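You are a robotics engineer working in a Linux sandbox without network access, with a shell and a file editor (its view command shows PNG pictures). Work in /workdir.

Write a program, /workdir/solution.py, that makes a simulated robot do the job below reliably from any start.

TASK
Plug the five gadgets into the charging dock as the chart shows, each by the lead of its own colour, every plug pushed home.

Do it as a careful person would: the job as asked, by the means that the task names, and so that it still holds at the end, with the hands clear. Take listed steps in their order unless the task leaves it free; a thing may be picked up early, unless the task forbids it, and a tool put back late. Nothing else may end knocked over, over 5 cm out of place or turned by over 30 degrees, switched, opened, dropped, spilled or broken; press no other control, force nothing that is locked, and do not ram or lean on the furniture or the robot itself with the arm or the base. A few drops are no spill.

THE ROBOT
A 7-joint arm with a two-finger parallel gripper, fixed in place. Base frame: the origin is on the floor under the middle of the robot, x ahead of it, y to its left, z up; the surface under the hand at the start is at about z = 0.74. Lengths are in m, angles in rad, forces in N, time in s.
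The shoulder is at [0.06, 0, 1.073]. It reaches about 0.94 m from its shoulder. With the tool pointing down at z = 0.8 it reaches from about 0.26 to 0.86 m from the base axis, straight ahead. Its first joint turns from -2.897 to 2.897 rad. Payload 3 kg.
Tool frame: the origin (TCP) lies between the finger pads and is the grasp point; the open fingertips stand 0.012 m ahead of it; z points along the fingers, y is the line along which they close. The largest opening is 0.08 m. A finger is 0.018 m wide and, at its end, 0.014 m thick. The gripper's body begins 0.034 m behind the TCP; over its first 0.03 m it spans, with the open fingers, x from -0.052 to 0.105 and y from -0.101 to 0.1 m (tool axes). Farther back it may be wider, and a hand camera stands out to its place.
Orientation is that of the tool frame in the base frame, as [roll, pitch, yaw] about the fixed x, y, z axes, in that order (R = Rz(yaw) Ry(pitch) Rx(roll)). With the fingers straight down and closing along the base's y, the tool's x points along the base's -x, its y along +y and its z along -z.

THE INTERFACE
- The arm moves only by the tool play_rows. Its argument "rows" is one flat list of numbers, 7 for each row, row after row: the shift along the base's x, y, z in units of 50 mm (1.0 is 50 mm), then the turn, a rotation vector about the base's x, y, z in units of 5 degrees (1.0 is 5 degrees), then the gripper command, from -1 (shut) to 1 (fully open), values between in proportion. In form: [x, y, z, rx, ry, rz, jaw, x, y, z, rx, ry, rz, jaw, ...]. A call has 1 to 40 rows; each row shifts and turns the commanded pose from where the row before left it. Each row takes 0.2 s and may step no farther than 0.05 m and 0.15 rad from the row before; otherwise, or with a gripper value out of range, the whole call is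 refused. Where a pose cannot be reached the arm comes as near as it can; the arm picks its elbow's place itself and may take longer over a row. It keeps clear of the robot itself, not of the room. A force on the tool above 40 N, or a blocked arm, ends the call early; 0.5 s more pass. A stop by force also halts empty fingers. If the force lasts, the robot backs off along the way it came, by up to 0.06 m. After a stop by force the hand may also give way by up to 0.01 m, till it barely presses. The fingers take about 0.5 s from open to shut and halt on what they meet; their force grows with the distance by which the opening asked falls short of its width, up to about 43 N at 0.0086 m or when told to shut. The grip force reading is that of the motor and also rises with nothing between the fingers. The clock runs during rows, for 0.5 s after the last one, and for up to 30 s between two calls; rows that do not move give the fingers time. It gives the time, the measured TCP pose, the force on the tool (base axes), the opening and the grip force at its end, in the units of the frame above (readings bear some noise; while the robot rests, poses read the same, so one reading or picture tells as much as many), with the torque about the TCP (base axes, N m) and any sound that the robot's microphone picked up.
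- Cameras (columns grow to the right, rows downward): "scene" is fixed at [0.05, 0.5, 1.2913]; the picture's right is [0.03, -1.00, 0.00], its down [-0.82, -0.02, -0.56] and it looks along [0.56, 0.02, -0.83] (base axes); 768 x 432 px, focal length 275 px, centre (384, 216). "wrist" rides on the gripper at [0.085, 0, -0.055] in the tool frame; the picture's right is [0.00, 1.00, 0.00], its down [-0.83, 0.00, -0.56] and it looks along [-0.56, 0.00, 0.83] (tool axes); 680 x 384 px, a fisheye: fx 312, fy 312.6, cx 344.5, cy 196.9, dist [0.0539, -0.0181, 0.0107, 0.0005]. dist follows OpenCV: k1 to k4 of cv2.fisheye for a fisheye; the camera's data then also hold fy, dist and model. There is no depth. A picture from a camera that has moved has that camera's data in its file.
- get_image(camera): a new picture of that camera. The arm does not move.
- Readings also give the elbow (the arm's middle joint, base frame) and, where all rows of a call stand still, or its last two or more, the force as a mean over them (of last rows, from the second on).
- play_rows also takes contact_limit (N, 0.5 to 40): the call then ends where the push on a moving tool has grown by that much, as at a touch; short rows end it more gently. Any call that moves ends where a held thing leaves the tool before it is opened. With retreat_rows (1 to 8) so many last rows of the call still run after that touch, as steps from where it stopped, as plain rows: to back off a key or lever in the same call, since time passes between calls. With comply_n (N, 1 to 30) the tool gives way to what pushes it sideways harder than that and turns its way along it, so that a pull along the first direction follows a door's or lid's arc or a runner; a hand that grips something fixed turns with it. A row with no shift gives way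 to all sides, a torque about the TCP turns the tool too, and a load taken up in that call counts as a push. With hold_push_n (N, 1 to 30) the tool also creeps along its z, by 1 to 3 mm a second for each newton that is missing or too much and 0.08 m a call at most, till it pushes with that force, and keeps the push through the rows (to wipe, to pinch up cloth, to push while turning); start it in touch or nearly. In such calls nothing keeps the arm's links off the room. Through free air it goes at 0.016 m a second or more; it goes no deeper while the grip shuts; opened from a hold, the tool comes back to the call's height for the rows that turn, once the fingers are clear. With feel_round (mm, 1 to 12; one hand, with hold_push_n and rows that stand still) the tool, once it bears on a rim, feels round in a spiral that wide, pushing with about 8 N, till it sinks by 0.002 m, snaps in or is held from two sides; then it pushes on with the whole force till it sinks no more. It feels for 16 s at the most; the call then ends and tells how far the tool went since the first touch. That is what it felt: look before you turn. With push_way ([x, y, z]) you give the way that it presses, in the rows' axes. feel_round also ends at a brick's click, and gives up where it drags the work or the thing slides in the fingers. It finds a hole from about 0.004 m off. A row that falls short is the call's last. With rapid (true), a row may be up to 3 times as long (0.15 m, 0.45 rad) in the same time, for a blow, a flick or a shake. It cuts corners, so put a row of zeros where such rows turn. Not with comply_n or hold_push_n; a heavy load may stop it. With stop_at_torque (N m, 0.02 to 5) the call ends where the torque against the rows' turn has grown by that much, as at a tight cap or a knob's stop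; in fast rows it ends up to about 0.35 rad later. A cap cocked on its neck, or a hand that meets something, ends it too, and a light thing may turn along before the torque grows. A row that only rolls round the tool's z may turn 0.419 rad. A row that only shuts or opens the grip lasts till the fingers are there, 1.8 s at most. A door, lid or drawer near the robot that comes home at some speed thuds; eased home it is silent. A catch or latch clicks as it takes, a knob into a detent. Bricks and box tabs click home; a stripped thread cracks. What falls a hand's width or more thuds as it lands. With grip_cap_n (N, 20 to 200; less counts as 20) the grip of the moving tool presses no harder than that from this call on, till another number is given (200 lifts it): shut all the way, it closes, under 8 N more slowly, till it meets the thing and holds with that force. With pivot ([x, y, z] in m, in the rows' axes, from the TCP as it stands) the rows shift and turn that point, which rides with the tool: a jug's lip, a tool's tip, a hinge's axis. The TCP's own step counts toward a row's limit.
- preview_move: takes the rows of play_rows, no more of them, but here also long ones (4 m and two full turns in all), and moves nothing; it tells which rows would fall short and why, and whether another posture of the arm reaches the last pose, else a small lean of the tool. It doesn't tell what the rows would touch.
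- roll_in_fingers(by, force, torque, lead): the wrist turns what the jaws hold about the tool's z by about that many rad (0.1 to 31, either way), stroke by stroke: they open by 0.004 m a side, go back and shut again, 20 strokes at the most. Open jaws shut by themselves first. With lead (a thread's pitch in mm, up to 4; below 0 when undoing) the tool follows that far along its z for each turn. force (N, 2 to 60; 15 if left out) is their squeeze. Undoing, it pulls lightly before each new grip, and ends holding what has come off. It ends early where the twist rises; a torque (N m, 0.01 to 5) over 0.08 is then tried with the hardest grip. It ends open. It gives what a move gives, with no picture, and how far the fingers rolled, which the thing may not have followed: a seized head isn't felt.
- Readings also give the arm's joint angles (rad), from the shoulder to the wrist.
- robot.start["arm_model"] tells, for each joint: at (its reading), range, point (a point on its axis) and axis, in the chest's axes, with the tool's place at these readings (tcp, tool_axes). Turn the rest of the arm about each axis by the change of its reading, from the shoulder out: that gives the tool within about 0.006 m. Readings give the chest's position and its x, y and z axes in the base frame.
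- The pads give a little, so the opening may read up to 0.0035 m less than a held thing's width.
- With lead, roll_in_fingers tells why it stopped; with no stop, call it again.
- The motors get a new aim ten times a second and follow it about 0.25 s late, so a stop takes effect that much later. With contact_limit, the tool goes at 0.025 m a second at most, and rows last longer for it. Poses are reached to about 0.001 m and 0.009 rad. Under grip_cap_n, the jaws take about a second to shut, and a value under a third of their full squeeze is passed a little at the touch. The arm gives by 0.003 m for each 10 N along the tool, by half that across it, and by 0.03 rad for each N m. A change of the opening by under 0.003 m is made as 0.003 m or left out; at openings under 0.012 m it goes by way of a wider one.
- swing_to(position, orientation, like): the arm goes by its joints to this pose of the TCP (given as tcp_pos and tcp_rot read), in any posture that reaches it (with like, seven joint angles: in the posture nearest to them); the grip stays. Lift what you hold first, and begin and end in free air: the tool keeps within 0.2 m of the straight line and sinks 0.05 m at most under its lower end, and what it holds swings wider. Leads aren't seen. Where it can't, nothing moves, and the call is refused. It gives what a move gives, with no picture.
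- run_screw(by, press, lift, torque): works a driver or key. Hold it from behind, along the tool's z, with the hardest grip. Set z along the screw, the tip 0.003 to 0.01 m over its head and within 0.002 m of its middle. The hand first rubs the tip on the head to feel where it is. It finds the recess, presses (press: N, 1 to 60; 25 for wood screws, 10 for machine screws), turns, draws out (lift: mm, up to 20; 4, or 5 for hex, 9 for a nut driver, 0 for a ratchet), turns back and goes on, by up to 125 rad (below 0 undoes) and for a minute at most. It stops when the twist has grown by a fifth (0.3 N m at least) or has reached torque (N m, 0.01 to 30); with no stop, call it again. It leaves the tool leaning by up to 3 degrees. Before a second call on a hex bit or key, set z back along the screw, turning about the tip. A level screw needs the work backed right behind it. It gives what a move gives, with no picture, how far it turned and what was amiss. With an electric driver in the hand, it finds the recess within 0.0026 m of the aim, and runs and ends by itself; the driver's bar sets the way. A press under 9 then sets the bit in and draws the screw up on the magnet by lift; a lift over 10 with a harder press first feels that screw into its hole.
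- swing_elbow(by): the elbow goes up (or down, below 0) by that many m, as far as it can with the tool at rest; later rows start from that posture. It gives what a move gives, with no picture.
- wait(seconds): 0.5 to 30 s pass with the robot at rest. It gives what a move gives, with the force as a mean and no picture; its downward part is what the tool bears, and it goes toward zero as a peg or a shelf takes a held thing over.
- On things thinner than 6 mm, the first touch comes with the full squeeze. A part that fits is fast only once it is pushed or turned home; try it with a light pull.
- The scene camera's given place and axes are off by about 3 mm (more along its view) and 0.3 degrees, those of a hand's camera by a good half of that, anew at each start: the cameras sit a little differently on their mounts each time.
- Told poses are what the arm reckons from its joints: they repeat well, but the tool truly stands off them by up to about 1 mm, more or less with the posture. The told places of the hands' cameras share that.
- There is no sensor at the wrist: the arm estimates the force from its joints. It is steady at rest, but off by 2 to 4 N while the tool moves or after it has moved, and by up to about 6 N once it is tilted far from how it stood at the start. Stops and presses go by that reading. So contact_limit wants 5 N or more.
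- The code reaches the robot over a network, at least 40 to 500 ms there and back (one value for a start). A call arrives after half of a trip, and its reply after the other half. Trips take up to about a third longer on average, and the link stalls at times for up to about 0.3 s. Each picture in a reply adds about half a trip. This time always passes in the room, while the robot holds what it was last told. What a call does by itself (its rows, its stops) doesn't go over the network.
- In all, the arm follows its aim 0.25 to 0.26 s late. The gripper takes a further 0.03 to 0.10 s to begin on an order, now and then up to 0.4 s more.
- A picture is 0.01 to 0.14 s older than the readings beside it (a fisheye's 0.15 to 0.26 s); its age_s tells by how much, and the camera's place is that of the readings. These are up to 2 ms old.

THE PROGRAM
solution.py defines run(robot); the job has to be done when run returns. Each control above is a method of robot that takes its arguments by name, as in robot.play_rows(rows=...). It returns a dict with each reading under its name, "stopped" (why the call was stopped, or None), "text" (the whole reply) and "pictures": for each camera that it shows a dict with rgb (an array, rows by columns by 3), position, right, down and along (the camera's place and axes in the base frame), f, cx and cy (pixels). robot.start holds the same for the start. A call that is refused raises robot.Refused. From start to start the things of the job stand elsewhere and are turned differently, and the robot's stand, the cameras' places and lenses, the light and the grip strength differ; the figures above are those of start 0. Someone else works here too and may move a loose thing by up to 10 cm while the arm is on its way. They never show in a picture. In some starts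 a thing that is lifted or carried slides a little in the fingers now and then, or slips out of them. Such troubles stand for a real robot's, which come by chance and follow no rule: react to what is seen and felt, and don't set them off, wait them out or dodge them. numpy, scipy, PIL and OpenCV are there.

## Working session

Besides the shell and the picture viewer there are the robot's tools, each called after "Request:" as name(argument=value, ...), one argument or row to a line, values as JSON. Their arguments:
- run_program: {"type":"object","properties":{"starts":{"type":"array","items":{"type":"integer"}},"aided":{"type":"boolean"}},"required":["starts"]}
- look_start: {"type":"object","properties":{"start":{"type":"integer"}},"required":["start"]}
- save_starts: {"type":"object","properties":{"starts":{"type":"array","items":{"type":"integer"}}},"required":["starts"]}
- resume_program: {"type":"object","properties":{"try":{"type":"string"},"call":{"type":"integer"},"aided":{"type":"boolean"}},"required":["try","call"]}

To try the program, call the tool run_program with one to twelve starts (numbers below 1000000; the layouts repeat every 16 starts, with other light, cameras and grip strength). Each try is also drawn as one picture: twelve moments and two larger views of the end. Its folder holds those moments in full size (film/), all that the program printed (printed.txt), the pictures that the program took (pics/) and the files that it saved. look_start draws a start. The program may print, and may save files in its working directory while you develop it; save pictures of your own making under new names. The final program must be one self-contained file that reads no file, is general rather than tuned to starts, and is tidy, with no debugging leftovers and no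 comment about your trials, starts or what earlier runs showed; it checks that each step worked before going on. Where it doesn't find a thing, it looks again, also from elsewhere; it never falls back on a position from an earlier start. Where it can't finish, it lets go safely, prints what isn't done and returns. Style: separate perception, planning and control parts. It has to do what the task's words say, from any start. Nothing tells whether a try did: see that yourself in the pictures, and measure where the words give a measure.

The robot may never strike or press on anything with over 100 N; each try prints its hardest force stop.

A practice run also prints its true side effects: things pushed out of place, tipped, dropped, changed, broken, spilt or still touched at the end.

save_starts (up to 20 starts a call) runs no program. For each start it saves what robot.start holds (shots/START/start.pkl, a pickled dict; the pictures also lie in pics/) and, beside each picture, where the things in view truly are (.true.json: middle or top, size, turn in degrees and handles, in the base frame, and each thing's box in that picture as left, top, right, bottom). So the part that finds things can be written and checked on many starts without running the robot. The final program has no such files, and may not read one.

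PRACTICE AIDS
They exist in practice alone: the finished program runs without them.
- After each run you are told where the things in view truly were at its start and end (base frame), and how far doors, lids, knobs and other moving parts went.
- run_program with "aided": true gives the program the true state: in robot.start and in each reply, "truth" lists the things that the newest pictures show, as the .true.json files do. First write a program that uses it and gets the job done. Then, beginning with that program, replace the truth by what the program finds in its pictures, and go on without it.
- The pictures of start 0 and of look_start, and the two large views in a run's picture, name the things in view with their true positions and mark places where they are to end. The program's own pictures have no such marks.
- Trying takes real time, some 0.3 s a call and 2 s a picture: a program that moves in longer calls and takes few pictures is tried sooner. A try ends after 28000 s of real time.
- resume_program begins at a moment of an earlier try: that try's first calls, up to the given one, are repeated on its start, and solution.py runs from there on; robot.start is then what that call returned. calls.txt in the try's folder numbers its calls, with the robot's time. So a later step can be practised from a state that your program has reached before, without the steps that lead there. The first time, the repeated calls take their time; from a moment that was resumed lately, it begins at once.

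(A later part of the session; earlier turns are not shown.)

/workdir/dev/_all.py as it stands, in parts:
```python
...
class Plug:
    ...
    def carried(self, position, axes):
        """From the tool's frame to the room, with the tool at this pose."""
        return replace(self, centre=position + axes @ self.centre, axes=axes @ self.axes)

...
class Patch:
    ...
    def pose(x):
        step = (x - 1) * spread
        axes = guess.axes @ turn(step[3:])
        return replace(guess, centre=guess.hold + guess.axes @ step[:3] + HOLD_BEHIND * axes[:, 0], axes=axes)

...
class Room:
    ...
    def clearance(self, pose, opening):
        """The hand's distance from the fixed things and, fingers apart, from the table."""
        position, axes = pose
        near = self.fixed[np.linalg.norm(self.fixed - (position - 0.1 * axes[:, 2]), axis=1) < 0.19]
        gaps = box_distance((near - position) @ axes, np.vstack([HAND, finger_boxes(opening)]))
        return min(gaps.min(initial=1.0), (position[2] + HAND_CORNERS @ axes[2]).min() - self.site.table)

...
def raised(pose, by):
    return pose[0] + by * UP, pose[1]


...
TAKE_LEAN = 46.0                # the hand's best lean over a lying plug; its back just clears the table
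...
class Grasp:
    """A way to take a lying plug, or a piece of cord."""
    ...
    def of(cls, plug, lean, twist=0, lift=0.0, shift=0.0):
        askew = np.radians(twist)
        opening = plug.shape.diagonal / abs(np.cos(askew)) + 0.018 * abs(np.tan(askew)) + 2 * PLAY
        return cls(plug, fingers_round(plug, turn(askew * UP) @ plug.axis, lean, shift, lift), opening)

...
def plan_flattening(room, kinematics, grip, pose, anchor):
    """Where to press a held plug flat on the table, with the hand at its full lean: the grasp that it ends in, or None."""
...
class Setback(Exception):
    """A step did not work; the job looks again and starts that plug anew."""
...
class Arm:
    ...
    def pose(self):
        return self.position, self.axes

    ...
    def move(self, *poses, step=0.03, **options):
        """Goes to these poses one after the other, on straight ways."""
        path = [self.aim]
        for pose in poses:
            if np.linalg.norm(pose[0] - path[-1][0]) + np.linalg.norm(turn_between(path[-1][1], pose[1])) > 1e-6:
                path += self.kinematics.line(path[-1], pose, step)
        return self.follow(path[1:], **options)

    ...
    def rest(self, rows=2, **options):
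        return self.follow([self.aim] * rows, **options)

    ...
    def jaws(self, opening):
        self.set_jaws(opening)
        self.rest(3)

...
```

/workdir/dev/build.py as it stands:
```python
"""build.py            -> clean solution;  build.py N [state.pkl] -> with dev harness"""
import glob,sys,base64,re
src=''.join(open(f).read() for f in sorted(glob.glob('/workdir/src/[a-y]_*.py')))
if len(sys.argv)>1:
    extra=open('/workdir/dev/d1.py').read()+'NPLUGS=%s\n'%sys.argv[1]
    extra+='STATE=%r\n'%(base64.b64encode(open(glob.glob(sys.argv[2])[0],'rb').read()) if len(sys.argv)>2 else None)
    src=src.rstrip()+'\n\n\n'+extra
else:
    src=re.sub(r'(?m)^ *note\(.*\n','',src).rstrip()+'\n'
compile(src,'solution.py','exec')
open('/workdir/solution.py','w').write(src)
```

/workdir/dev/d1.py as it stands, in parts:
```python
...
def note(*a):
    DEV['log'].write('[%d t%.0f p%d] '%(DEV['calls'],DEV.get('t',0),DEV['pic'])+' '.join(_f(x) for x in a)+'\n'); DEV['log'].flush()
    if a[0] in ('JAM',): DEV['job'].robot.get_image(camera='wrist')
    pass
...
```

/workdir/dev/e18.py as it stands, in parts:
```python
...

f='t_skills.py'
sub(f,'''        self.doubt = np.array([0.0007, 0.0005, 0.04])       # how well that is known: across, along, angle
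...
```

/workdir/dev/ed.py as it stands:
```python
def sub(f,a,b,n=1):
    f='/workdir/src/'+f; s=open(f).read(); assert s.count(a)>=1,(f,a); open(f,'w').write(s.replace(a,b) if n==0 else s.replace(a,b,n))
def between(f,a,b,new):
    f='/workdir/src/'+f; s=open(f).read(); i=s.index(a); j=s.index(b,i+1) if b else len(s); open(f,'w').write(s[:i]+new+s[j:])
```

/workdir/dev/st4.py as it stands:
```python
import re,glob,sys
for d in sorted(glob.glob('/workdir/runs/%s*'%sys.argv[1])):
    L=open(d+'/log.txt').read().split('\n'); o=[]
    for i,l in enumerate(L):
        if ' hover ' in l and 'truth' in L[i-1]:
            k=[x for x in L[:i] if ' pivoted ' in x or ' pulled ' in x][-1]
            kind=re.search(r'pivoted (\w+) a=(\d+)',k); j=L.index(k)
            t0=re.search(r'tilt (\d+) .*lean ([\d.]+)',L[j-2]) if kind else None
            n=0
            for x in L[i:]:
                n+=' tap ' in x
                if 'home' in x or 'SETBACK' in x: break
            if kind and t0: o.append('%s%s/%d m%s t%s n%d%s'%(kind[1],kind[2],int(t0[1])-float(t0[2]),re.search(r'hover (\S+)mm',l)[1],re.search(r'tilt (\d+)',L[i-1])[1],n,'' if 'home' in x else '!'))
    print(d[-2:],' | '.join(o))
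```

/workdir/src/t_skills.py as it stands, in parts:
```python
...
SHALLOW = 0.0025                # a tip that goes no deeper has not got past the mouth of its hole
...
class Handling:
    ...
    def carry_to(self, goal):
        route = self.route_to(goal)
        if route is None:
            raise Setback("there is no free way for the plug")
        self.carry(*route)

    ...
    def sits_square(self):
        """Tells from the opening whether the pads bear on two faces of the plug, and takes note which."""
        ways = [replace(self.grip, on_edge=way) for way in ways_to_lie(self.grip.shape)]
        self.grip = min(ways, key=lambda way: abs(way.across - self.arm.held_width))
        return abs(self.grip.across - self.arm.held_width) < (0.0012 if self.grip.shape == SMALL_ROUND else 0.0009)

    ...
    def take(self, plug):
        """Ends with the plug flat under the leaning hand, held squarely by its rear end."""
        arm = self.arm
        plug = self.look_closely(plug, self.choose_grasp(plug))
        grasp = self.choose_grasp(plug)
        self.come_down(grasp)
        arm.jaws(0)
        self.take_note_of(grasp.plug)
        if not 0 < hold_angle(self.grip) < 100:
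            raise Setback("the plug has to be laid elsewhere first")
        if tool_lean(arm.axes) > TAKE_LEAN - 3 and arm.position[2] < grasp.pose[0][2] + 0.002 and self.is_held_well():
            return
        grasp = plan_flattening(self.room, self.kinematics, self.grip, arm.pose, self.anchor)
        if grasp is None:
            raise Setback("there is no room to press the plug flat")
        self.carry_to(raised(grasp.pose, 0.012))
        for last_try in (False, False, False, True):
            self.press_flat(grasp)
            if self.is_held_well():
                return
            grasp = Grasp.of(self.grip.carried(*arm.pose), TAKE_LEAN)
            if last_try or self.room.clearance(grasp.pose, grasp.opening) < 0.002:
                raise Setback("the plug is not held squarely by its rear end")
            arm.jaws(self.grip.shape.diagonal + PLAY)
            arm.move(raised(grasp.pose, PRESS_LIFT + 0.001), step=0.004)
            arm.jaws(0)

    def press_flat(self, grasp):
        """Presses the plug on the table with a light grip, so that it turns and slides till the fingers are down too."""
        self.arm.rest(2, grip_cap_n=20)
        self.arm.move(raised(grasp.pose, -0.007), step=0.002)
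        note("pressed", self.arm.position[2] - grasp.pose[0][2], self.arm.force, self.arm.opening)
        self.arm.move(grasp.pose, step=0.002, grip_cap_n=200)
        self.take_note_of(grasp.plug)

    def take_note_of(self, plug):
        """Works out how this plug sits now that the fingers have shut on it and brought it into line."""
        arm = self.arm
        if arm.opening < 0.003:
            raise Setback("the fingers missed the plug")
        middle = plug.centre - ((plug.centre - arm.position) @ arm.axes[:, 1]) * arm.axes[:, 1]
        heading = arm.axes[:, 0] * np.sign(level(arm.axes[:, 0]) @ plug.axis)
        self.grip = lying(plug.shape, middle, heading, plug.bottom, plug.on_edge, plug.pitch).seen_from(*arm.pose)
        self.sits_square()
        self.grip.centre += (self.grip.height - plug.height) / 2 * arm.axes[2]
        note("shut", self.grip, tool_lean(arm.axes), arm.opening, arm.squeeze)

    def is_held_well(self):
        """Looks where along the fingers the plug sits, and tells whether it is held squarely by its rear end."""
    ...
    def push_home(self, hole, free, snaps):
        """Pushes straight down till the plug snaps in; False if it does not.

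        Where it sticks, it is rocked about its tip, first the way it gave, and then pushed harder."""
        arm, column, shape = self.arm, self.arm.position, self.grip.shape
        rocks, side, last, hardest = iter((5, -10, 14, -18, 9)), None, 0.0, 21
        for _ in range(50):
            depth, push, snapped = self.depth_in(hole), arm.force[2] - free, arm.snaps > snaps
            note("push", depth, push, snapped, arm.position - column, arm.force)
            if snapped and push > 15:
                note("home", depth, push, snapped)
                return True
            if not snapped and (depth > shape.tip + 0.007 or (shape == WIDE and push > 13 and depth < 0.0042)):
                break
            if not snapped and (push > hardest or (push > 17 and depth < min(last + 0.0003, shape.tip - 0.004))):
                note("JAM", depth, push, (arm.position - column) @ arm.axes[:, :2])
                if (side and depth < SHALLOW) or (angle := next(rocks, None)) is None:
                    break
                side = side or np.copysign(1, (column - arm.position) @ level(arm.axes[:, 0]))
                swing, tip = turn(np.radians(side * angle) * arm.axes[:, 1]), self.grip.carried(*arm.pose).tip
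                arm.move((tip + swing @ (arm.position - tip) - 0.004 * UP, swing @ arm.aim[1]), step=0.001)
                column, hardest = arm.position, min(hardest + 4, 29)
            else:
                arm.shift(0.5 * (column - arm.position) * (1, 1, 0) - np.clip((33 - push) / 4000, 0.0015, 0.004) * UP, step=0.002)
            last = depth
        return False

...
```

```bash
cd /workdir/dev; cat > e19.py <<'EOF'
from ed import *
f='t_skills.py'
between(f,'''        grasp = plan_flattening(''','''    def take_note_of''','''        grasp = plan_flattening(self.room, self.kinematics, self.grip, arm.pose, self.anchor)
        if grasp is None:
            raise Setback("there is no room to lay the plug flat")
        self.carry_to(raised(grasp.pose, 0.012))
        self.press_down(grasp)
        self.take_anew(grasp)

    def take_anew(self, grasp):
        """Lets the plug settle between the fingers and shuts them on it again, till it is held well.

        One that its cord holds on a corner is taken by its upper half and pressed down: that rolls it onto a face."""
        arm, lift = self.arm, 0.0
        for _ in range(4):
            arm.jaws(self.grip.shape.diagonal + 0.003)
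            arm.move(raised(grasp.pose, lift), step=0.004)
            arm.jaws(0)
            if lift:
                self.press_down(grasp)
            self.take_note_of(grasp.plug)
            if self.is_held_well():
                return
            grasp, lift = Grasp.of(self.grip.carried(*arm.pose), TAKE_LEAN), 0.0 if self.sits_square() else 0.004
            if self.room.clearance(grasp.pose, grasp.opening) < 0.002:
                break
        raise Setback("the plug is not held squarely by its rear end")

    def press_down(self, grasp):
        """Presses the plug on the table with a light grip, so that it turns and slides till the fingers are down too."""
        self.arm.rest(2, grip_cap_n=20)
        self.arm.move(raised(grasp.pose, -0.005), step=0.002)
        note("pressed", self.arm.position[2] - grasp.pose[0][2], self.arm.force, self.arm.opening)
        self.arm.move(grasp.pose, step=0.002, grip_cap_n=200)

''')
sub(f,"(push > 17 and depth < min(last + 0.0003, shape.tip - 0.004))","(push > 17 and depth < SHALLOW)")
sub(f,"rocks, side, last, hardest = iter((5, -10, 14, -18, 9)), None, 0.0, 21","rocks, side, hardest = iter((5, -10, 14, -18, 9)), None, 24")
sub(f,"column, hardest = arm.position, min(hardest + 4, 29)","column, hardest = arm.position, 29")
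sub(f,"            last = depth\n","")
EOF
python3 e19.py; python3 build.py 5 '../runs/045_start19/state80.pkl'; ls ../runs/045_start19/*.pkl
```

```text
../runs/045_start19/cal.pkl
../runs/045_start19/state141.pkl
../runs/045_start19/state20.pkl
../runs/045_start19/state210.pkl
../runs/045_start19/state272.pkl
../runs/045_start19/state273.pkl
../runs/045_start19/state80.pkl
```

Request:
resume_program(
  try="045_start19",
  call=80,
  aided=true,
)

```text
start 19: the program ran to its end; ended at 626 s after 285 calls; force stops 0; side effects: none; picture: runs/046_start19/film.png
truly, at the start (base frame, m): red lead middle [0.26, 0.772, 0.743]; wide red plug middle [0.338, 0.696, 0.745], turned 150.0 degrees; small red plug middle [0.365, 0.714, 0.745], turned -17.0 degrees; green lead middle [0.583, 0.291, 0.742]; wide green plug middle [0.488, 0.358, 0.744], turned 161.0 degrees; small green plug middle [0.519, 0.386, 0.744], turned 101.0 degrees; blue lead middle [0.213, 0.603, 0.742]; wide blue plug middle [0.284, 0.512, 0.744], turned 42.0 degrees; small blue plug middle [0.311, 0.544, 0.744], turned -42.0 degrees; pink lead middle [0.258, 0.699, 0.743]; wide pink plug middle [0.314, 0.591, 0.744], turned -14.0 degrees; small pink plug middle [0.339, 0.627, 0.744], turned -75.0 degrees; yellow lead middle [0.514, 0.407, 0.742]; wide yellow plug middle [0.41, 0.452, 0.744], turned 155.0 degrees; small yellow plug middle [0.451, 0.462, 0.744], turned 86.0 degrees; pocket torch middle [0.639, 0.517, 0.804], turned -45.0 degrees
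truly, at the end (base frame, m): red lead middle [0.26, 0.772, 0.743]; wide red plug middle [0.338, 0.696, 0.745], turned 150.0 degrees; small red plug middle [0.365, 0.714, 0.745], turned -17.0 degrees; green lead middle [0.498, 0.629, 0.822]; wide green plug middle [0.425, 0.62, 0.786], turned 45.0 degrees; small green plug middle [0.474, 0.683, 0.846], turned 45.0 degrees; blue lead middle [0.479, 0.642, 0.837]; small blue plug middle [0.529, 0.628, 0.861], turned -134.0 degrees; pink lead middle [0.258, 0.699, 0.743]; wide pink plug middle [0.314, 0.591, 0.744], turned -14.0 degrees; small pink plug middle [0.339, 0.627, 0.744], turned -75.0 degrees; yellow lead middle [0.424, 0.611, 0.791]; wide yellow plug middle [0.497, 0.548, 0.785], turned 45.0 degrees; small yellow plug middle [0.355, 0.517, 0.745], turned 28.0 degrees; music player middle [0.529, 0.628, 0.798], turned -45.0 degrees; pocket speaker middle [0.474, 0.683, 0.79], turned -45.0 degrees
Stopped: dev limit
Not done: the wide red plug is not in its socket.
Not done: the small red plug is not in its socket.
Not done: the wide pink plug is not in its socket.
Not done: the small pink plug is not in its socket.
Not done: the small yellow plug is not in its socket.
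seated 5 attempts 6
```

```bash
cd /workdir/dev; python3 ov.py 046; python3 st4.py 046; grep -e pressed -e along -B1 ../runs/046*/log.txt | grep -e truth -e pressed | sed -E 's/ +/ /g' | cut -c1-130
```

```text
== 046_start19
89p3 green s [-16 -119] hd7 >s p-16 |61 11.2 P |43 11.4(0.0) ~34 H..... HOME
158p10 blue W [-92 -176] hd94 >W p0 |44 15.1(0.4) ~28 laid H. HOME
216p17 blue s [-2 -123] hd2 >s p-10 |55 11.2 P |44 11.5(-1.6) ~36 H. HOME
278p24 yellow W [42 -130] hd-119 >W p0 |43 15.1(-0.1) ~26 laid H. HOME
338p31 yellow s [-55 -111] hd-42 >s p-19 |58 11.4 P |43 11.5(-15.3) !360 fingers missed plug
19 s34/35 m-0.1 t2 n5 | W28/26 m-0.3 t2 n1 | s36/36 m-0.0 t1 n1 | W26/26 m-0.1 t0 n1
[103 t174 p5] pressed 0.9mm [-3.8 -4.7 17.3] 11.8mm
[108 t180 p6] truth hold~ [-1.1 -0.6 14.6] site [ -20.7 -166.7 5.1] tilt 96 yaw -126.00 lean 46.12 foot [0.739, 0.751]
[171 t292 p13] truth hold~ [ 2.3 -1.7 16.3] site [ -89.9 -173.9 5.1] tilt 90 yaw -85.00 lean 46.01 foot [0.74, 0.749]
[230 t397 p19] pressed 0.1mm [-2.2 -3.2 19.3] 12.0mm
[235 t402 p20] truth hold~ [-1.7 -1. 12.6] site [ -39.1 -145.5 5.1] tilt 95 yaw 34.00 lean 45.78 foot [0.739, 0.751]
[291 t497 p27] truth hold~ [ 1.5 1. 15.5] site [ 41.5 -128.5 5.1] tilt 90 yaw 18.00 lean 46.12 foot [0.74, 0.749]
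[352 t610 p33] pressed 1.6mm [-4.2 -4.1 23. ] 11.8mm
[357 t615 p34] truth hold~ [-13.5 -0.6 4. ] site [ -49.7 -154.7 4.1] tilt 90 yaw 82.00 lean 46.12 foot [0.74, 0.748]
```

```bash
cd /workdir; wc -l src/*; ls dev; ls runs | tail -20
```

```text
   249 src/a_head.py
   155 src/b_cam.py
    98 src/c_dock.py
    27 src/d_gadgets.py
    29 src/e_chart.py
   169 src/f_plugs.py
   124 src/g_grip.py
    72 src/m_kin.py
    97 src/n_room.py
   297 src/o_plan.py
   103 src/s_arm.py
   478 src/t_skills.py
   210 src/u_job.py
  2108 total
_all.py
a.png
b.png
base.py
build.py
cal0.npy
col.py
cols.pkl
d1.py
dock16.pkl
e1.py
e10.py
e11.py
e12.py
e13.py
e14.py
e15.py
e16.py
e17.py
e18.py
e19.py
e2.py
e3.py
e4.py
e5.py
e6.py
e7.py
e8.py
e9.py
ed.py
exp.py
geo.py
held.pkl
held2.pkl
kin.py
last.py
lg
lib.py
m1.py
m2.py
m3.py
m4.py
m5.py
m6.py
m7.py
m8.py
m9.py
mont.py
ov.py
sc0.png
sc1.png
sc2.png
sc3.png
sl
src_old1
src_old2
src_old3
st1.py
st2.py
st3.py
st4.py
st5.py
st6.py
t1.py
t10.py
t11.py
t12.py
t13.py
t14.py
t15.py
t16.py
t17.py
t18.py
t19.py
t2.py
t20.py
t21.py
t22.py
t23.py
t24.py
t25.py
t26.py
t27.py
t28.py
t29.py
t3.py
t30.py
t31.py
t32.py
t33.py
t34.py
t35.py
t36.py
t37.py
t38.py
t39.py
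t4.py
t5.py
t6.py
t7.py
t8.py
t9.py
v1.py
wr0.png
wr1.png
wr2.png
wr3.png
x1.py
x2.py
x3.py
xh.py
zoom.py
041_start18
042_start18
043_start17
043_start18
043_start19
043_start20
043_start23
043_start24
043_start25
043_start26
043_start29
043_start31
044_start18
044_start19
044_start23
044_start26
044_start29
044_start31
045_start19
046_start19
```

```bash
cd /workdir; cat src/t_skills.py
```

```text
# How far a plug may sit from where it is thought to, between the pads: across, along (m) and turned (rad).
JUST_FELT = np.array([0.0007, 0.0005, 0.04])
SINCE_MOVED = np.array([0.0015, 0.003, 0.15])
JUST_TURNED = np.array([0.0015, 0.002, 0.15])
SHALLOW = 0.0025                # a tip that goes no deeper has not got past the mouth of its hole
PAD_GIVE = 5e-5                 # how far a plug moves along the pads for each newton on its tip


class Handling:
    """Takes one plug from the table into its socket."""

    def __init__(self, arm, bench, views, colour, socket, anchor, failures):
        self.arm, self.kinematics, self.bench, self.views = arm, arm.kinematics, bench, views
        self.room, self.table = Room(bench.without(socket), clutter(views, bench)), bench.site.table
        self.colour, self.socket, self.anchor, self.failures = colour, socket, anchor, failures
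        self.grip = None                                    # the held plug, in the tool's frame

    def plug_in(self, plug):
        """Puts in a plug that lies on the table or, without one, pulls out the seated one and lays its lead anew."""
        try:
            if plug:
                self.take(plug)
                self.stand_up()
            else:
                self.pull_out()
            self.lay_out_lead(self.failures)
            self.insert()
        except Setback as setback:
            note("SETBACK", setback)
            self.give_up()
            raise

    def give_up(self):
        """Lays down in the open whatever is held, and leaves the hand open and raised."""
        arm = self.arm
        arm.aim = arm.pose
        if self.grip is not None and arm.opening > 0.002:
            arm.shift(0.015 * UP, step=0.005, grip_cap_n=200)
            wrong_way = self.grip.on_edge and best_hold_angle(self.room, self.kinematics, self.grip, self.socket, False) is None
            roll = 36 * (-1) ** self.failures if wrong_way else 0
            pose = plan_put_down(self.room, self.kinematics, self.grip, arm.pose, self.anchor, roll, self.failures)
            route = pose and self.route_to(raised(pose, 0.012))
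            if route and arm.move(*route, contact_limit=12):
                arm.move(pose, step=0.004, contact_limit=6)
        self.let_go(max(0.024, arm.opening + 0.006))

    # -- moving and feeling ---------------------------------------------------------------------------

    def route_to(self, goal):
        """A way for the held plug: low over the table's front, but over the cords near the dock."""
        near_dock = max(self.bench.site.local(position)[1] for position in (self.arm.position, goal[0])) > -0.07
        height = OVER_THE_CORDS - 0.07 * (self.anchor is None) if near_dock else 0.045
        return plan_route(self.room, self.kinematics, self.arm.aim, goal, self.grip.across, height, self.grip)

    def carry(self, *route):
        """Takes the held plug along a way, and gives up if its cord holds it back."""
        if not self.arm.move(*route, contact_limit=12):
            raise Setback("the plug was held up on its way")
        if self.arm.opening < 0.003:
            raise Setback("the plug slipped out of the fingers")

    def carry_to(self, goal):
        route = self.route_to(goal)
        if route is None:
            raise Setback("there is no free way for the plug")
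        self.carry(*route)

    def touch(self, way):
        """Moves the tool this way till it touches."""
        if self.arm.shift(way, step=0.004, contact_limit=5):
            raise Missed("nothing was touched")

    def sits_square(self):
        """Tells from the opening whether the pads bear on two faces of the plug, and takes note which."""
        ways = [replace(self.grip, on_edge=way) for way in ways_to_lie(self.grip.shape)]
        self.grip = min(ways, key=lambda way: abs(way.across - self.arm.held_width))
        return abs(self.grip.across - self.arm.held_width) < (0.0012 if self.grip.shape == SMALL_ROUND else 0.0009)

    def check_grip(self):
        if not self.sits_square():
            raise Setback("the plug is not square between the fingers")

    def see_shoulder(self, view, reach=0.011):
        shoulder = Shoulder(view, self.arm.pose, self.colour, self.grip, reach)
        if shoulder.ray is None:
            raise Setback("the plug is not seen in the fingers")
        return shoulder

    def let_go(self, opening):
        """Takes the load off the fingers, opens them and draws them straight up."""
        arm = self.arm
        arm.move(arm.pose)
        arm.jaws(opening)
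        self.grip = None
        arm.shift(0.035 * UP, step=0.007)

    # -- taking ---------------------------------------------------------------------------------------

    def take(self, plug):
        """Ends with the plug flat under the leaning hand, held squarely by its rear end."""
        arm = self.arm
        plug = self.look_closely(plug, self.choose_grasp(plug))
        grasp = self.choose_grasp(plug)
        self.come_down(grasp)
        arm.jaws(0)
        self.take_note_of(grasp.plug)
        if not 0 < hold_angle(self.grip) < 100:
            raise Setback("the plug has to be laid elsewhere first")
        if tool_lean(arm.axes) > TAKE_LEAN - 3 and arm.position[2] < grasp.pose[0][2] + 0.002 and self.is_held_well():
            return
        grasp = plan_flattening(self.room, self.kinematics, self.grip, arm.pose, self.anchor)
        if grasp is None:
            raise Setback("there is no room to lay the plug flat")
        self.carry_to(raised(grasp.pose, 0.012))
        self.press_down(grasp)
        self.take_anew(grasp)

    def take_anew(self, grasp):
        """Lets the plug settle between the fingers and shuts them on it again, till it is held well.

        One that its cord holds on a corner is taken by its upper half and pressed down: that rolls it onto a face."""
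        arm, lift = self.arm, 0.0
        for _ in range(4):
            arm.jaws(self.grip.shape.diagonal + 0.003)
            arm.move(raised(grasp.pose, lift), step=0.004)
            arm.jaws(0)
            if lift:
                self.press_down(grasp)
            self.take_note_of(grasp.plug)
            if self.is_held_well():
                return
            grasp, lift = Grasp.of(self.grip.carried(*arm.pose), TAKE_LEAN), 0.0 if self.sits_square() else 0.004
            if self.room.clearance(grasp.pose, grasp.opening) < 0.002:
                break
        raise Setback("the plug is not held squarely by its rear end")

    def press_down(self, grasp):
        """Presses the plug on the table with a light grip, so that it turns and slides till the fingers are down too."""
        self.arm.rest(2, grip_cap_n=20)
        self.arm.move(raised(grasp.pose, -0.005), step=0.002)
        note("pressed", self.arm.position[2] - grasp.pose[0][2], self.arm.force, self.arm.opening)
        self.arm.move(grasp.pose, step=0.002, grip_cap_n=200)

    def take_note_of(self, plug):
        """Works out how this plug sits now that the fingers have shut on it and brought it into line."""
        arm = self.arm
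        if arm.opening < 0.003:
            raise Setback("the fingers missed the plug")
        middle = plug.centre - ((plug.centre - arm.position) @ arm.axes[:, 1]) * arm.axes[:, 1]
        heading = arm.axes[:, 0] * np.sign(level(arm.axes[:, 0]) @ plug.axis)
        self.grip = lying(plug.shape, middle, heading, plug.bottom, plug.on_edge, plug.pitch).seen_from(*arm.pose)
        self.sits_square()
        self.grip.centre += (self.grip.height - plug.height) / 2 * arm.axes[2]
        note("shut", self.grip, tool_lean(arm.axes), arm.opening, arm.squeeze)

    def is_held_well(self):
        """Looks where along the fingers the plug sits, and tells whether it is held squarely by its rear end."""
        arm, view = self.arm, self.arm.look()
        self.grip = slid(self.grip, along=-self.see_shoulder(view, 0.032).miss(self.grip))
        self.grip = centred(view, arm.pose, self.colour, self.grip)
        off = (Grasp.of(self.grip.carried(*arm.pose), TAKE_LEAN).pose[0] - arm.position) @ level(arm.axes[:, 0])
        note("along", off, self.grip)
        return self.sits_square() and -0.004 < off < 0.0025

    def choose_grasp(self, plug):
        grasp = plan_grasp(self.room, self.kinematics, plug, self.failures)
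        if grasp is None and self.anchor is None:
            self.tow(plug)
            raise Setback("the plug had to be drawn out into the open first")
        if grasp is None:
            raise OutOfReach("the hand has no room round the plug")
        return grasp

    def go_over(self, pose, opening):
        arm = self.arm
        arm.set_jaws(opening)
        near = np.linalg.norm(pose[0] - arm.aim[0]) + 0.1 * np.linalg.norm(turn_between(arm.aim[1], pose[1])) < 0.04
        route = plan_route(self.room, self.kinematics, arm.aim, pose, opening, 0.0 if near else OVER_THE_CORDS)
        if route is None or not (arm.move(*route[:-1]) and arm.move(pose, step=0.015)):
            raise Setback("the hand did not get over the plug")

    def look_closely(self, plug, grasp):
        """Brings the hand over the plug and looks at it and at what lies round it."""
        over = raised(grasp.pose, HOVER)
        first = plan_second_look(self.room, self.kinematics, plug, over)
        self.go_over(first or over, 0.05)
        views = [self.arm.look()]
        if first:
            self.arm.move(over)
            views.append(self.arm.look())
        plug = refit_lying(views, self.bench, self.colour, plug)
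        note("over", plug, tool_lean(self.arm.axes), grasp.opening)
        if plug.misfit > WORST_MISFIT:
            raise Setback("the plug is no longer where it was")
        steepest = min(views, key=lambda view: unit(plug.centre - view.place)[2])
        self.room.renew(plug.centre, 0.05, clutter([steepest], self.bench))
        return plug

    def come_down(self, grasp):
        """Lowers the open fingers to the table. What keeps them well above it is swept aside."""
        arm = self.arm
        self.go_over(raised(grasp.pose, HOVER), grasp.opening)
        arm.move(raised(grasp.pose, 0.025), step=0.008)
        for limit in (7, 12):
            arm.move(grasp.pose, step=0.005, contact_limit=limit)
            note("down", arm.position[2] - grasp.pose[0][2], tool_lean(arm.axes), grasp.opening)
            if arm.position[2] < grasp.pose[0][2] + 0.0012:
                return
        if arm.position[2] > grasp.pose[0][2] + 0.0045:
            if self.room.clearance(arm.pose, grasp.opening + 0.025) > 0.002:
                arm.jaws(grasp.opening + 0.025)
            raise Setback("the fingers did not get down to the table")

    def tow(self, plug):
        """Gets a plug out of a corner by its cord."""
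        arm, cord = self.arm, follow_cord(self.views, self.bench, self.colour, plug)
        tow = plan_tow(self.room, self.kinematics, plug, cord, self.failures)
        if tow is None:
            raise Setback("the hand has no room round the plug or its cord")
        grasp, goal = tow
        note("tow", self.bench.site.local(grasp.pose[0]) * 1000, self.bench.site.local(goal[0]) * 1000, len(cord))
        self.come_down(grasp)
        arm.jaws(0)
        note("cord", arm.opening)
        route = plan_route(self.room, self.kinematics, arm.aim, goal, 0.004, 0.04)
        if route and arm.opening > 0.001:
            arm.move(*route, contact_limit=8)

    def take_seated(self, above):
        """Shuts the fingers on the plug that stands in the socket, so much above its home."""
        arm = self.arm
        regrip = plan_regrip(self.room, self.kinematics, self.socket)
        if regrip is None:
            raise Setback("the hand has no room at the socket")
        grip, home = regrip
        self.go_over(raised(home, HOVER), 0.022)
        if not arm.move(raised(home, above), step=0.005, contact_limit=8):
            raise Setback("the fingers did not get round the seated plug")
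        arm.jaws(0)
        note("regrip", arm.opening)
        return grip

    def pull_out(self):
        """Pulls the seated wide plug out of the dock."""
        self.grip = self.take_seated(0.0)
        self.bench.forget(self.socket)
        self.arm.shift(0.025 * UP, step=0.003)
        note("pulled", self.arm.force, self.arm.opening)
        self.check_grip()

    def press_again(self):
        """Pushes on a plug that stands proud of its socket."""
        try:
            self.take_seated(0.004)
            self.arm.shift(-0.016 * UP, step=0.002, contact_limit=28)
        finally:
            self.let_go(0.022)

    # -- turning it in the fingers --------------------------------------------------------------------

    def stand_up(self):
        """Turns the plug in the fingers till the hand can put it upright into its socket."""
        for turns in range(4):
            wanted = best_hold_angle(self.room, self.kinematics, self.grip, self.socket, turns > 0)
            if wanted is None:
                raise Setback("the hand has no room at the socket")
            turn_by = wanted - hold_angle(self.grip)
            if turn_by == 0:
                return
            spot = plan_prop(self.room, self.kinematics, self.grip, self.arm.pose, self.anchor, turn_by)
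            if spot is None:
                raise Setback("there is no room to turn the plug, as it is held")
            self.turn_on_the_table(*spot, turn_by)
            self.measure_grip(*spot)
        raise Setback("the plug would not turn in the fingers")

    def turn_on_the_table(self, place, heading, turn_by):
        """Presses the plug's tip on the table and, with a light grip, moves the hand on over it."""
        arm, tilt = self.arm, prop_tilt(turn_by)
        self.carry_to(raised(upright_pose(self.grip, place, heading, tilt), 0.012))
        free = arm.force[2]
        self.touch(-0.024 * UP)
        note("touch", self.grip.carried(*arm.pose).bottom - self.table)
        arm.rest(3, grip_cap_n=20)
        lever, tilts = np.linalg.norm(self.grip.tip - self.grip.hold) + 0.003, np.radians(np.linspace(tilt, tilt + turn_by, 4))
        steps = lever * (np.outer(-np.diff(np.sin(tilts)), heading) + np.outer(np.diff(np.cos(tilts)), UP))
        for step in steps + 0.0005 * np.sign(tilt) * heading:
            for _ in range(4):
                if (missing := PROP_FORCE - (arm.force[2] - free)) > 2:
                    arm.shift(-missing / 3000 * UP, step=0.002)
            arm.shift(step, step=0.002)
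            note("stroked", arm.force - free * UP)
        arm.shift(0.014 * UP, step=0.008, grip_cap_n=200)
        self.grip = pivoted(self.grip, turn_by)
        self.check_grip()

    def measure_grip(self, place, heading):
        """Finds out how the plug sits now: by two touches on the table, with the hand leaning either way, and by a look."""
        arm, touches = self.arm, []
        for tilt in FEEL_ANGLES:
            over = raised(upright_pose(self.grip, place, heading, tilt), 0.012)
            if np.linalg.norm(over[0] - arm.position) > 0.05:
                self.carry_to(over)
            arm.move(over)
            self.touch(-0.024 * UP)
            touches.append(arm.pose)
            arm.shift(0.01 * UP)
        view = arm.look()
        shoulder = self.see_shoulder(view)
        tip_end = TipEnd(view, arm.pose, slid(self.grip, along=-shoulder.miss(self.grip)))

        def errors(grip):
            first, second = (grip.carried(*pose).bottom for pose in touches)
            metal = np.arcsinh((tip_end.miss(grip) - shoulder.miss(grip)) / 0.00017)
            return shoulder.miss(grip) / 0.00015, metal, (first - second) / 0.0003, (second - self.table) / 0.0008

        note("expected", self.grip)
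        self.grip = centred(view, arm.pose, self.colour, fit_grip(self.grip, JUST_TURNED, errors))
        note("pivoted", self.grip, arm.opening, np.array(errors(self.grip)) + 1e-9)
        if np.linalg.norm(errors(self.grip)) > 4.5:
            raise Setback("it is not clear how the plug sits in the fingers")

    # -- putting it in --------------------------------------------------------------------------------

    def lay_out_lead(self, failures):
        """Lifts a loose lead clear of the others and lets it down again with its small plug in the open."""
        arm, heading = self.arm, self.bench.site.heading(0)
        way = self.anchor is None and plan_laying(self.room, self.kinematics, self.grip, self.socket.place, failures)
        if not way:
            return
        hanging, landed = way
        self.carry(raised(arm.aim, 0.06))
        arm.move((arm.aim[0] + (hanging[0] - arm.aim[0]) * (0.4, 0.4, 1), arm.aim[1]), hanging, step=0.02)
        arm.straighten()
        arm.rest(5)
        note("hanging", self.bench.site.local(hanging[0]) * 1000)
        arm.move(landed, upright_pose(self.grip, self.socket.place + 0.17 * UP, heading), step=0.015)
        note("laid")

    def insert(self):
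        """Taps the plug into its socket. Where that fails, its grip is felt for anew and it is tried at another slant."""
        for tries, slant in enumerate((0, 3, -7)):
            heading = plan_insertion(self.room, self.kinematics, self.grip, self.socket)
            if heading is None:
                raise Setback("the hand has no room at the socket")
            hole, free = self.feel_for_hole(heading, careful=tries > 0)
            if hole is None:
                self.lay_out_lead(self.failures + tries + 3)
                continue
            self.grip = swung(self.grip, slant)
            if self.tap_in(hole, heading, free):
                self.let_go(0.022 if self.socket.shape == WIDE else 0.028)
                note("after")
                return
        raise Missed("the plug did not go into the hole")

    def feel_for_hole(self, heading, careful):
        """Finds the hole's place, None if a cord lies on it, and the force on the free tool; corrects the grip.

        To be careful is to feel with a leaning plug too. That is also done if the plug is seen to have moved in the fingers."""
        arm, site, socket = self.arm, self.bench.site, self.socket
        self.carry_to(upright_pose(self.grip, socket.place + 0.04 * UP, heading))
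        view = arm.look()
        shoulder = self.see_shoulder(view)
        found = find_hole(view, socket.place, site, socket.shape.hole, 0.003 if socket.shape == WIDE else 0.006)
        note("hover", shoulder.miss(self.grip), found and found[1], arm.joints)
        careful |= abs(shoulder.miss(self.grip)) > (0.00035 if socket.shape == WIDE else 0.0008)
        spread = SINCE_MOVED if careful else JUST_FELT
        self.grip = fit_grip(self.grip, spread, lambda grip: shoulder.miss(grip) / 0.00015)
        for side in (1, -1, 0.9):
            place = socket.place + side * self.beside_hole()
            free, touches = self.touch_top(upright_pose(self.grip, place, heading)), [arm.pose]
            note("touch", -self.depth_in(place), arm.force[2] - free)
            if self.depth_in(place) > -0.0018:
                break
        else:
            return None, free
        leaning = careful and plan_leaning_touch(self.room, self.kinematics, self.grip,
                                                 socket.place - 0.016 * site.back if socket.shape == WIDE else place, heading)
        if leaning:
            self.touch_top(leaning)
            touches.append(arm.pose)
            note("leaning", tool_lean(arm.axes), -self.depth_in(place))
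        self.grip, hole = locate_hole(self.grip, spread, shoulder, touches, socket, found and (view, found[0]))
        note("grip", self.grip, "hole", site.local(hole) - site.local(socket.place))
        return hole, free

    def beside_hole(self):
        """The way from the hole to a flat part of the top next to it."""
        site = self.bench.site
        if self.socket.shape == WIDE:
            return 0.008 * site.back
        return -0.0115 * np.sign(site.local(self.socket.place)[0] + 0.01) * site.along

    def touch_top(self, pose):
        """Comes down toward this pose till the plug touches. Gives the upward force on the free tool."""
        arm, over = self.arm, raised(pose, 0.008)
        arm.move(raised(arm.aim, 0.006 * (arm.aim[0][2] < over[0][2] + 0.01)), over, step=0.01)
        free = arm.force[2]
        self.touch(-0.016 * UP)
        return free

    def depth_in(self, hole):
        return hole[2] - self.grip.carried(*self.arm.pose).bottom

    def tap_in(self, hole, heading, free):
        """Taps round the hole's likeliest place till the tip goes in, and pushes it home. False if it does not."""
        arm, plane, shape = self.arm, np.array([np.cross(UP, heading), heading]), self.socket.shape
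        search = TapSearch((0.0005, 0.0007) if shape == WIDE else (0.0008, 0.0009), (0.0005, 0.001))
        stray, top, snaps = np.zeros(2), 0.0, arm.snaps

        def lower(offset, height):
            """Comes down at this offset from the hole; gives the offset that the tip has in fact."""
            pose = upright_pose(self.grip, hole + (offset - stray) @ plane, heading)
            up = (arm.aim[0] + (pose[0][2] + 0.004 - arm.aim[0][2]) * UP, arm.aim[1])
            arm.move(up, raised(pose, 0.004), step=0.006)
            arm.move(raised(pose, height), step=0.002)
            return plane @ (self.grip.carried(*arm.pose).tip - hole)

        def sunk():
            return self.depth_in(hole) - PAD_GIVE * (arm.force[2] - free)

        stray = lower(np.zeros(2), 0.001)
        for _ in range(7):
            aim = search.next()
            offset = lower(aim, -0.003)
            if sunk() > top + 0.00025:
                arm.shift(-0.003 * UP, step=0.002)
            note("tap", aim, offset, self.depth_in(hole), arm.force[2] - free)
            if sunk() > top + (0.0003 if shape == SMALL_FLAT else 0.0018):
                top = sunk()
                if self.push_home(hole, free, snaps):
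                    return True
                if self.depth_in(hole) > SHALLOW:
                    return self.stays_stuck(hole)
            top = min(top, sunk())
            search.missed(offset)
            stray = stray + 0.6 * (offset - aim)
        arm.shift(0.01 * UP)
        return False

    def push_home(self, hole, free, snaps):
        """Pushes straight down till the plug snaps in; False if it does not.

        Where it sticks, it is rocked about its tip, first the way it gave, and then pushed harder."""
        arm, column, shape = self.arm, self.arm.position, self.grip.shape
        rocks, side, hardest = iter((5, -10, 14, -18, 9)), None, 24
        for _ in range(50):
            depth, push, snapped = self.depth_in(hole), arm.force[2] - free, arm.snaps > snaps
            note("push", depth, push, snapped, arm.position - column, arm.force)
            if snapped and push > 15:
                note("home", depth, push, snapped)
                return True
            if not snapped and (depth > shape.tip + 0.007 or (shape == WIDE and push > 13 and depth < 0.0042)):
                break
            if not snapped and (push > hardest or (push > 17 and depth < SHALLOW)):
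                note("JAM", depth, push, (arm.position - column) @ arm.axes[:, :2])
                if (side and depth < SHALLOW) or (angle := next(rocks, None)) is None:
                    break
                side = side or np.copysign(1, (column - arm.position) @ level(arm.axes[:, 0]))
                swing, tip = turn(np.radians(side * angle) * arm.axes[:, 1]), self.grip.carried(*arm.pose).tip
                arm.move((tip + swing @ (arm.position - tip) - 0.004 * UP, swing @ arm.aim[1]), step=0.001)
                column, hardest = arm.position, 29
            else:
                arm.shift(0.5 * (column - arm.position) * (1, 1, 0) - np.clip((33 - push) / 4000, 0.0015, 0.004) * UP, step=0.002)
        return False

    def stays_stuck(self, hole):
        """Draws the plug just out of the hole. If the gadget comes along, it is set back with the plug in it."""
        arm, shape, pushed = self.arm, self.socket.shape, self.arm.aim
        arm.move(raised(arm.pose, min(self.depth_in(hole), shape.tip) + 0.01), step=0.003)
        if shape == WIDE or find_hole(arm.look(), hole, self.bench.site, shape.hole, 0.004):
            return False
        note("stuck")
        arm.move(pushed, step=0.003, contact_limit=25)
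        return True
```

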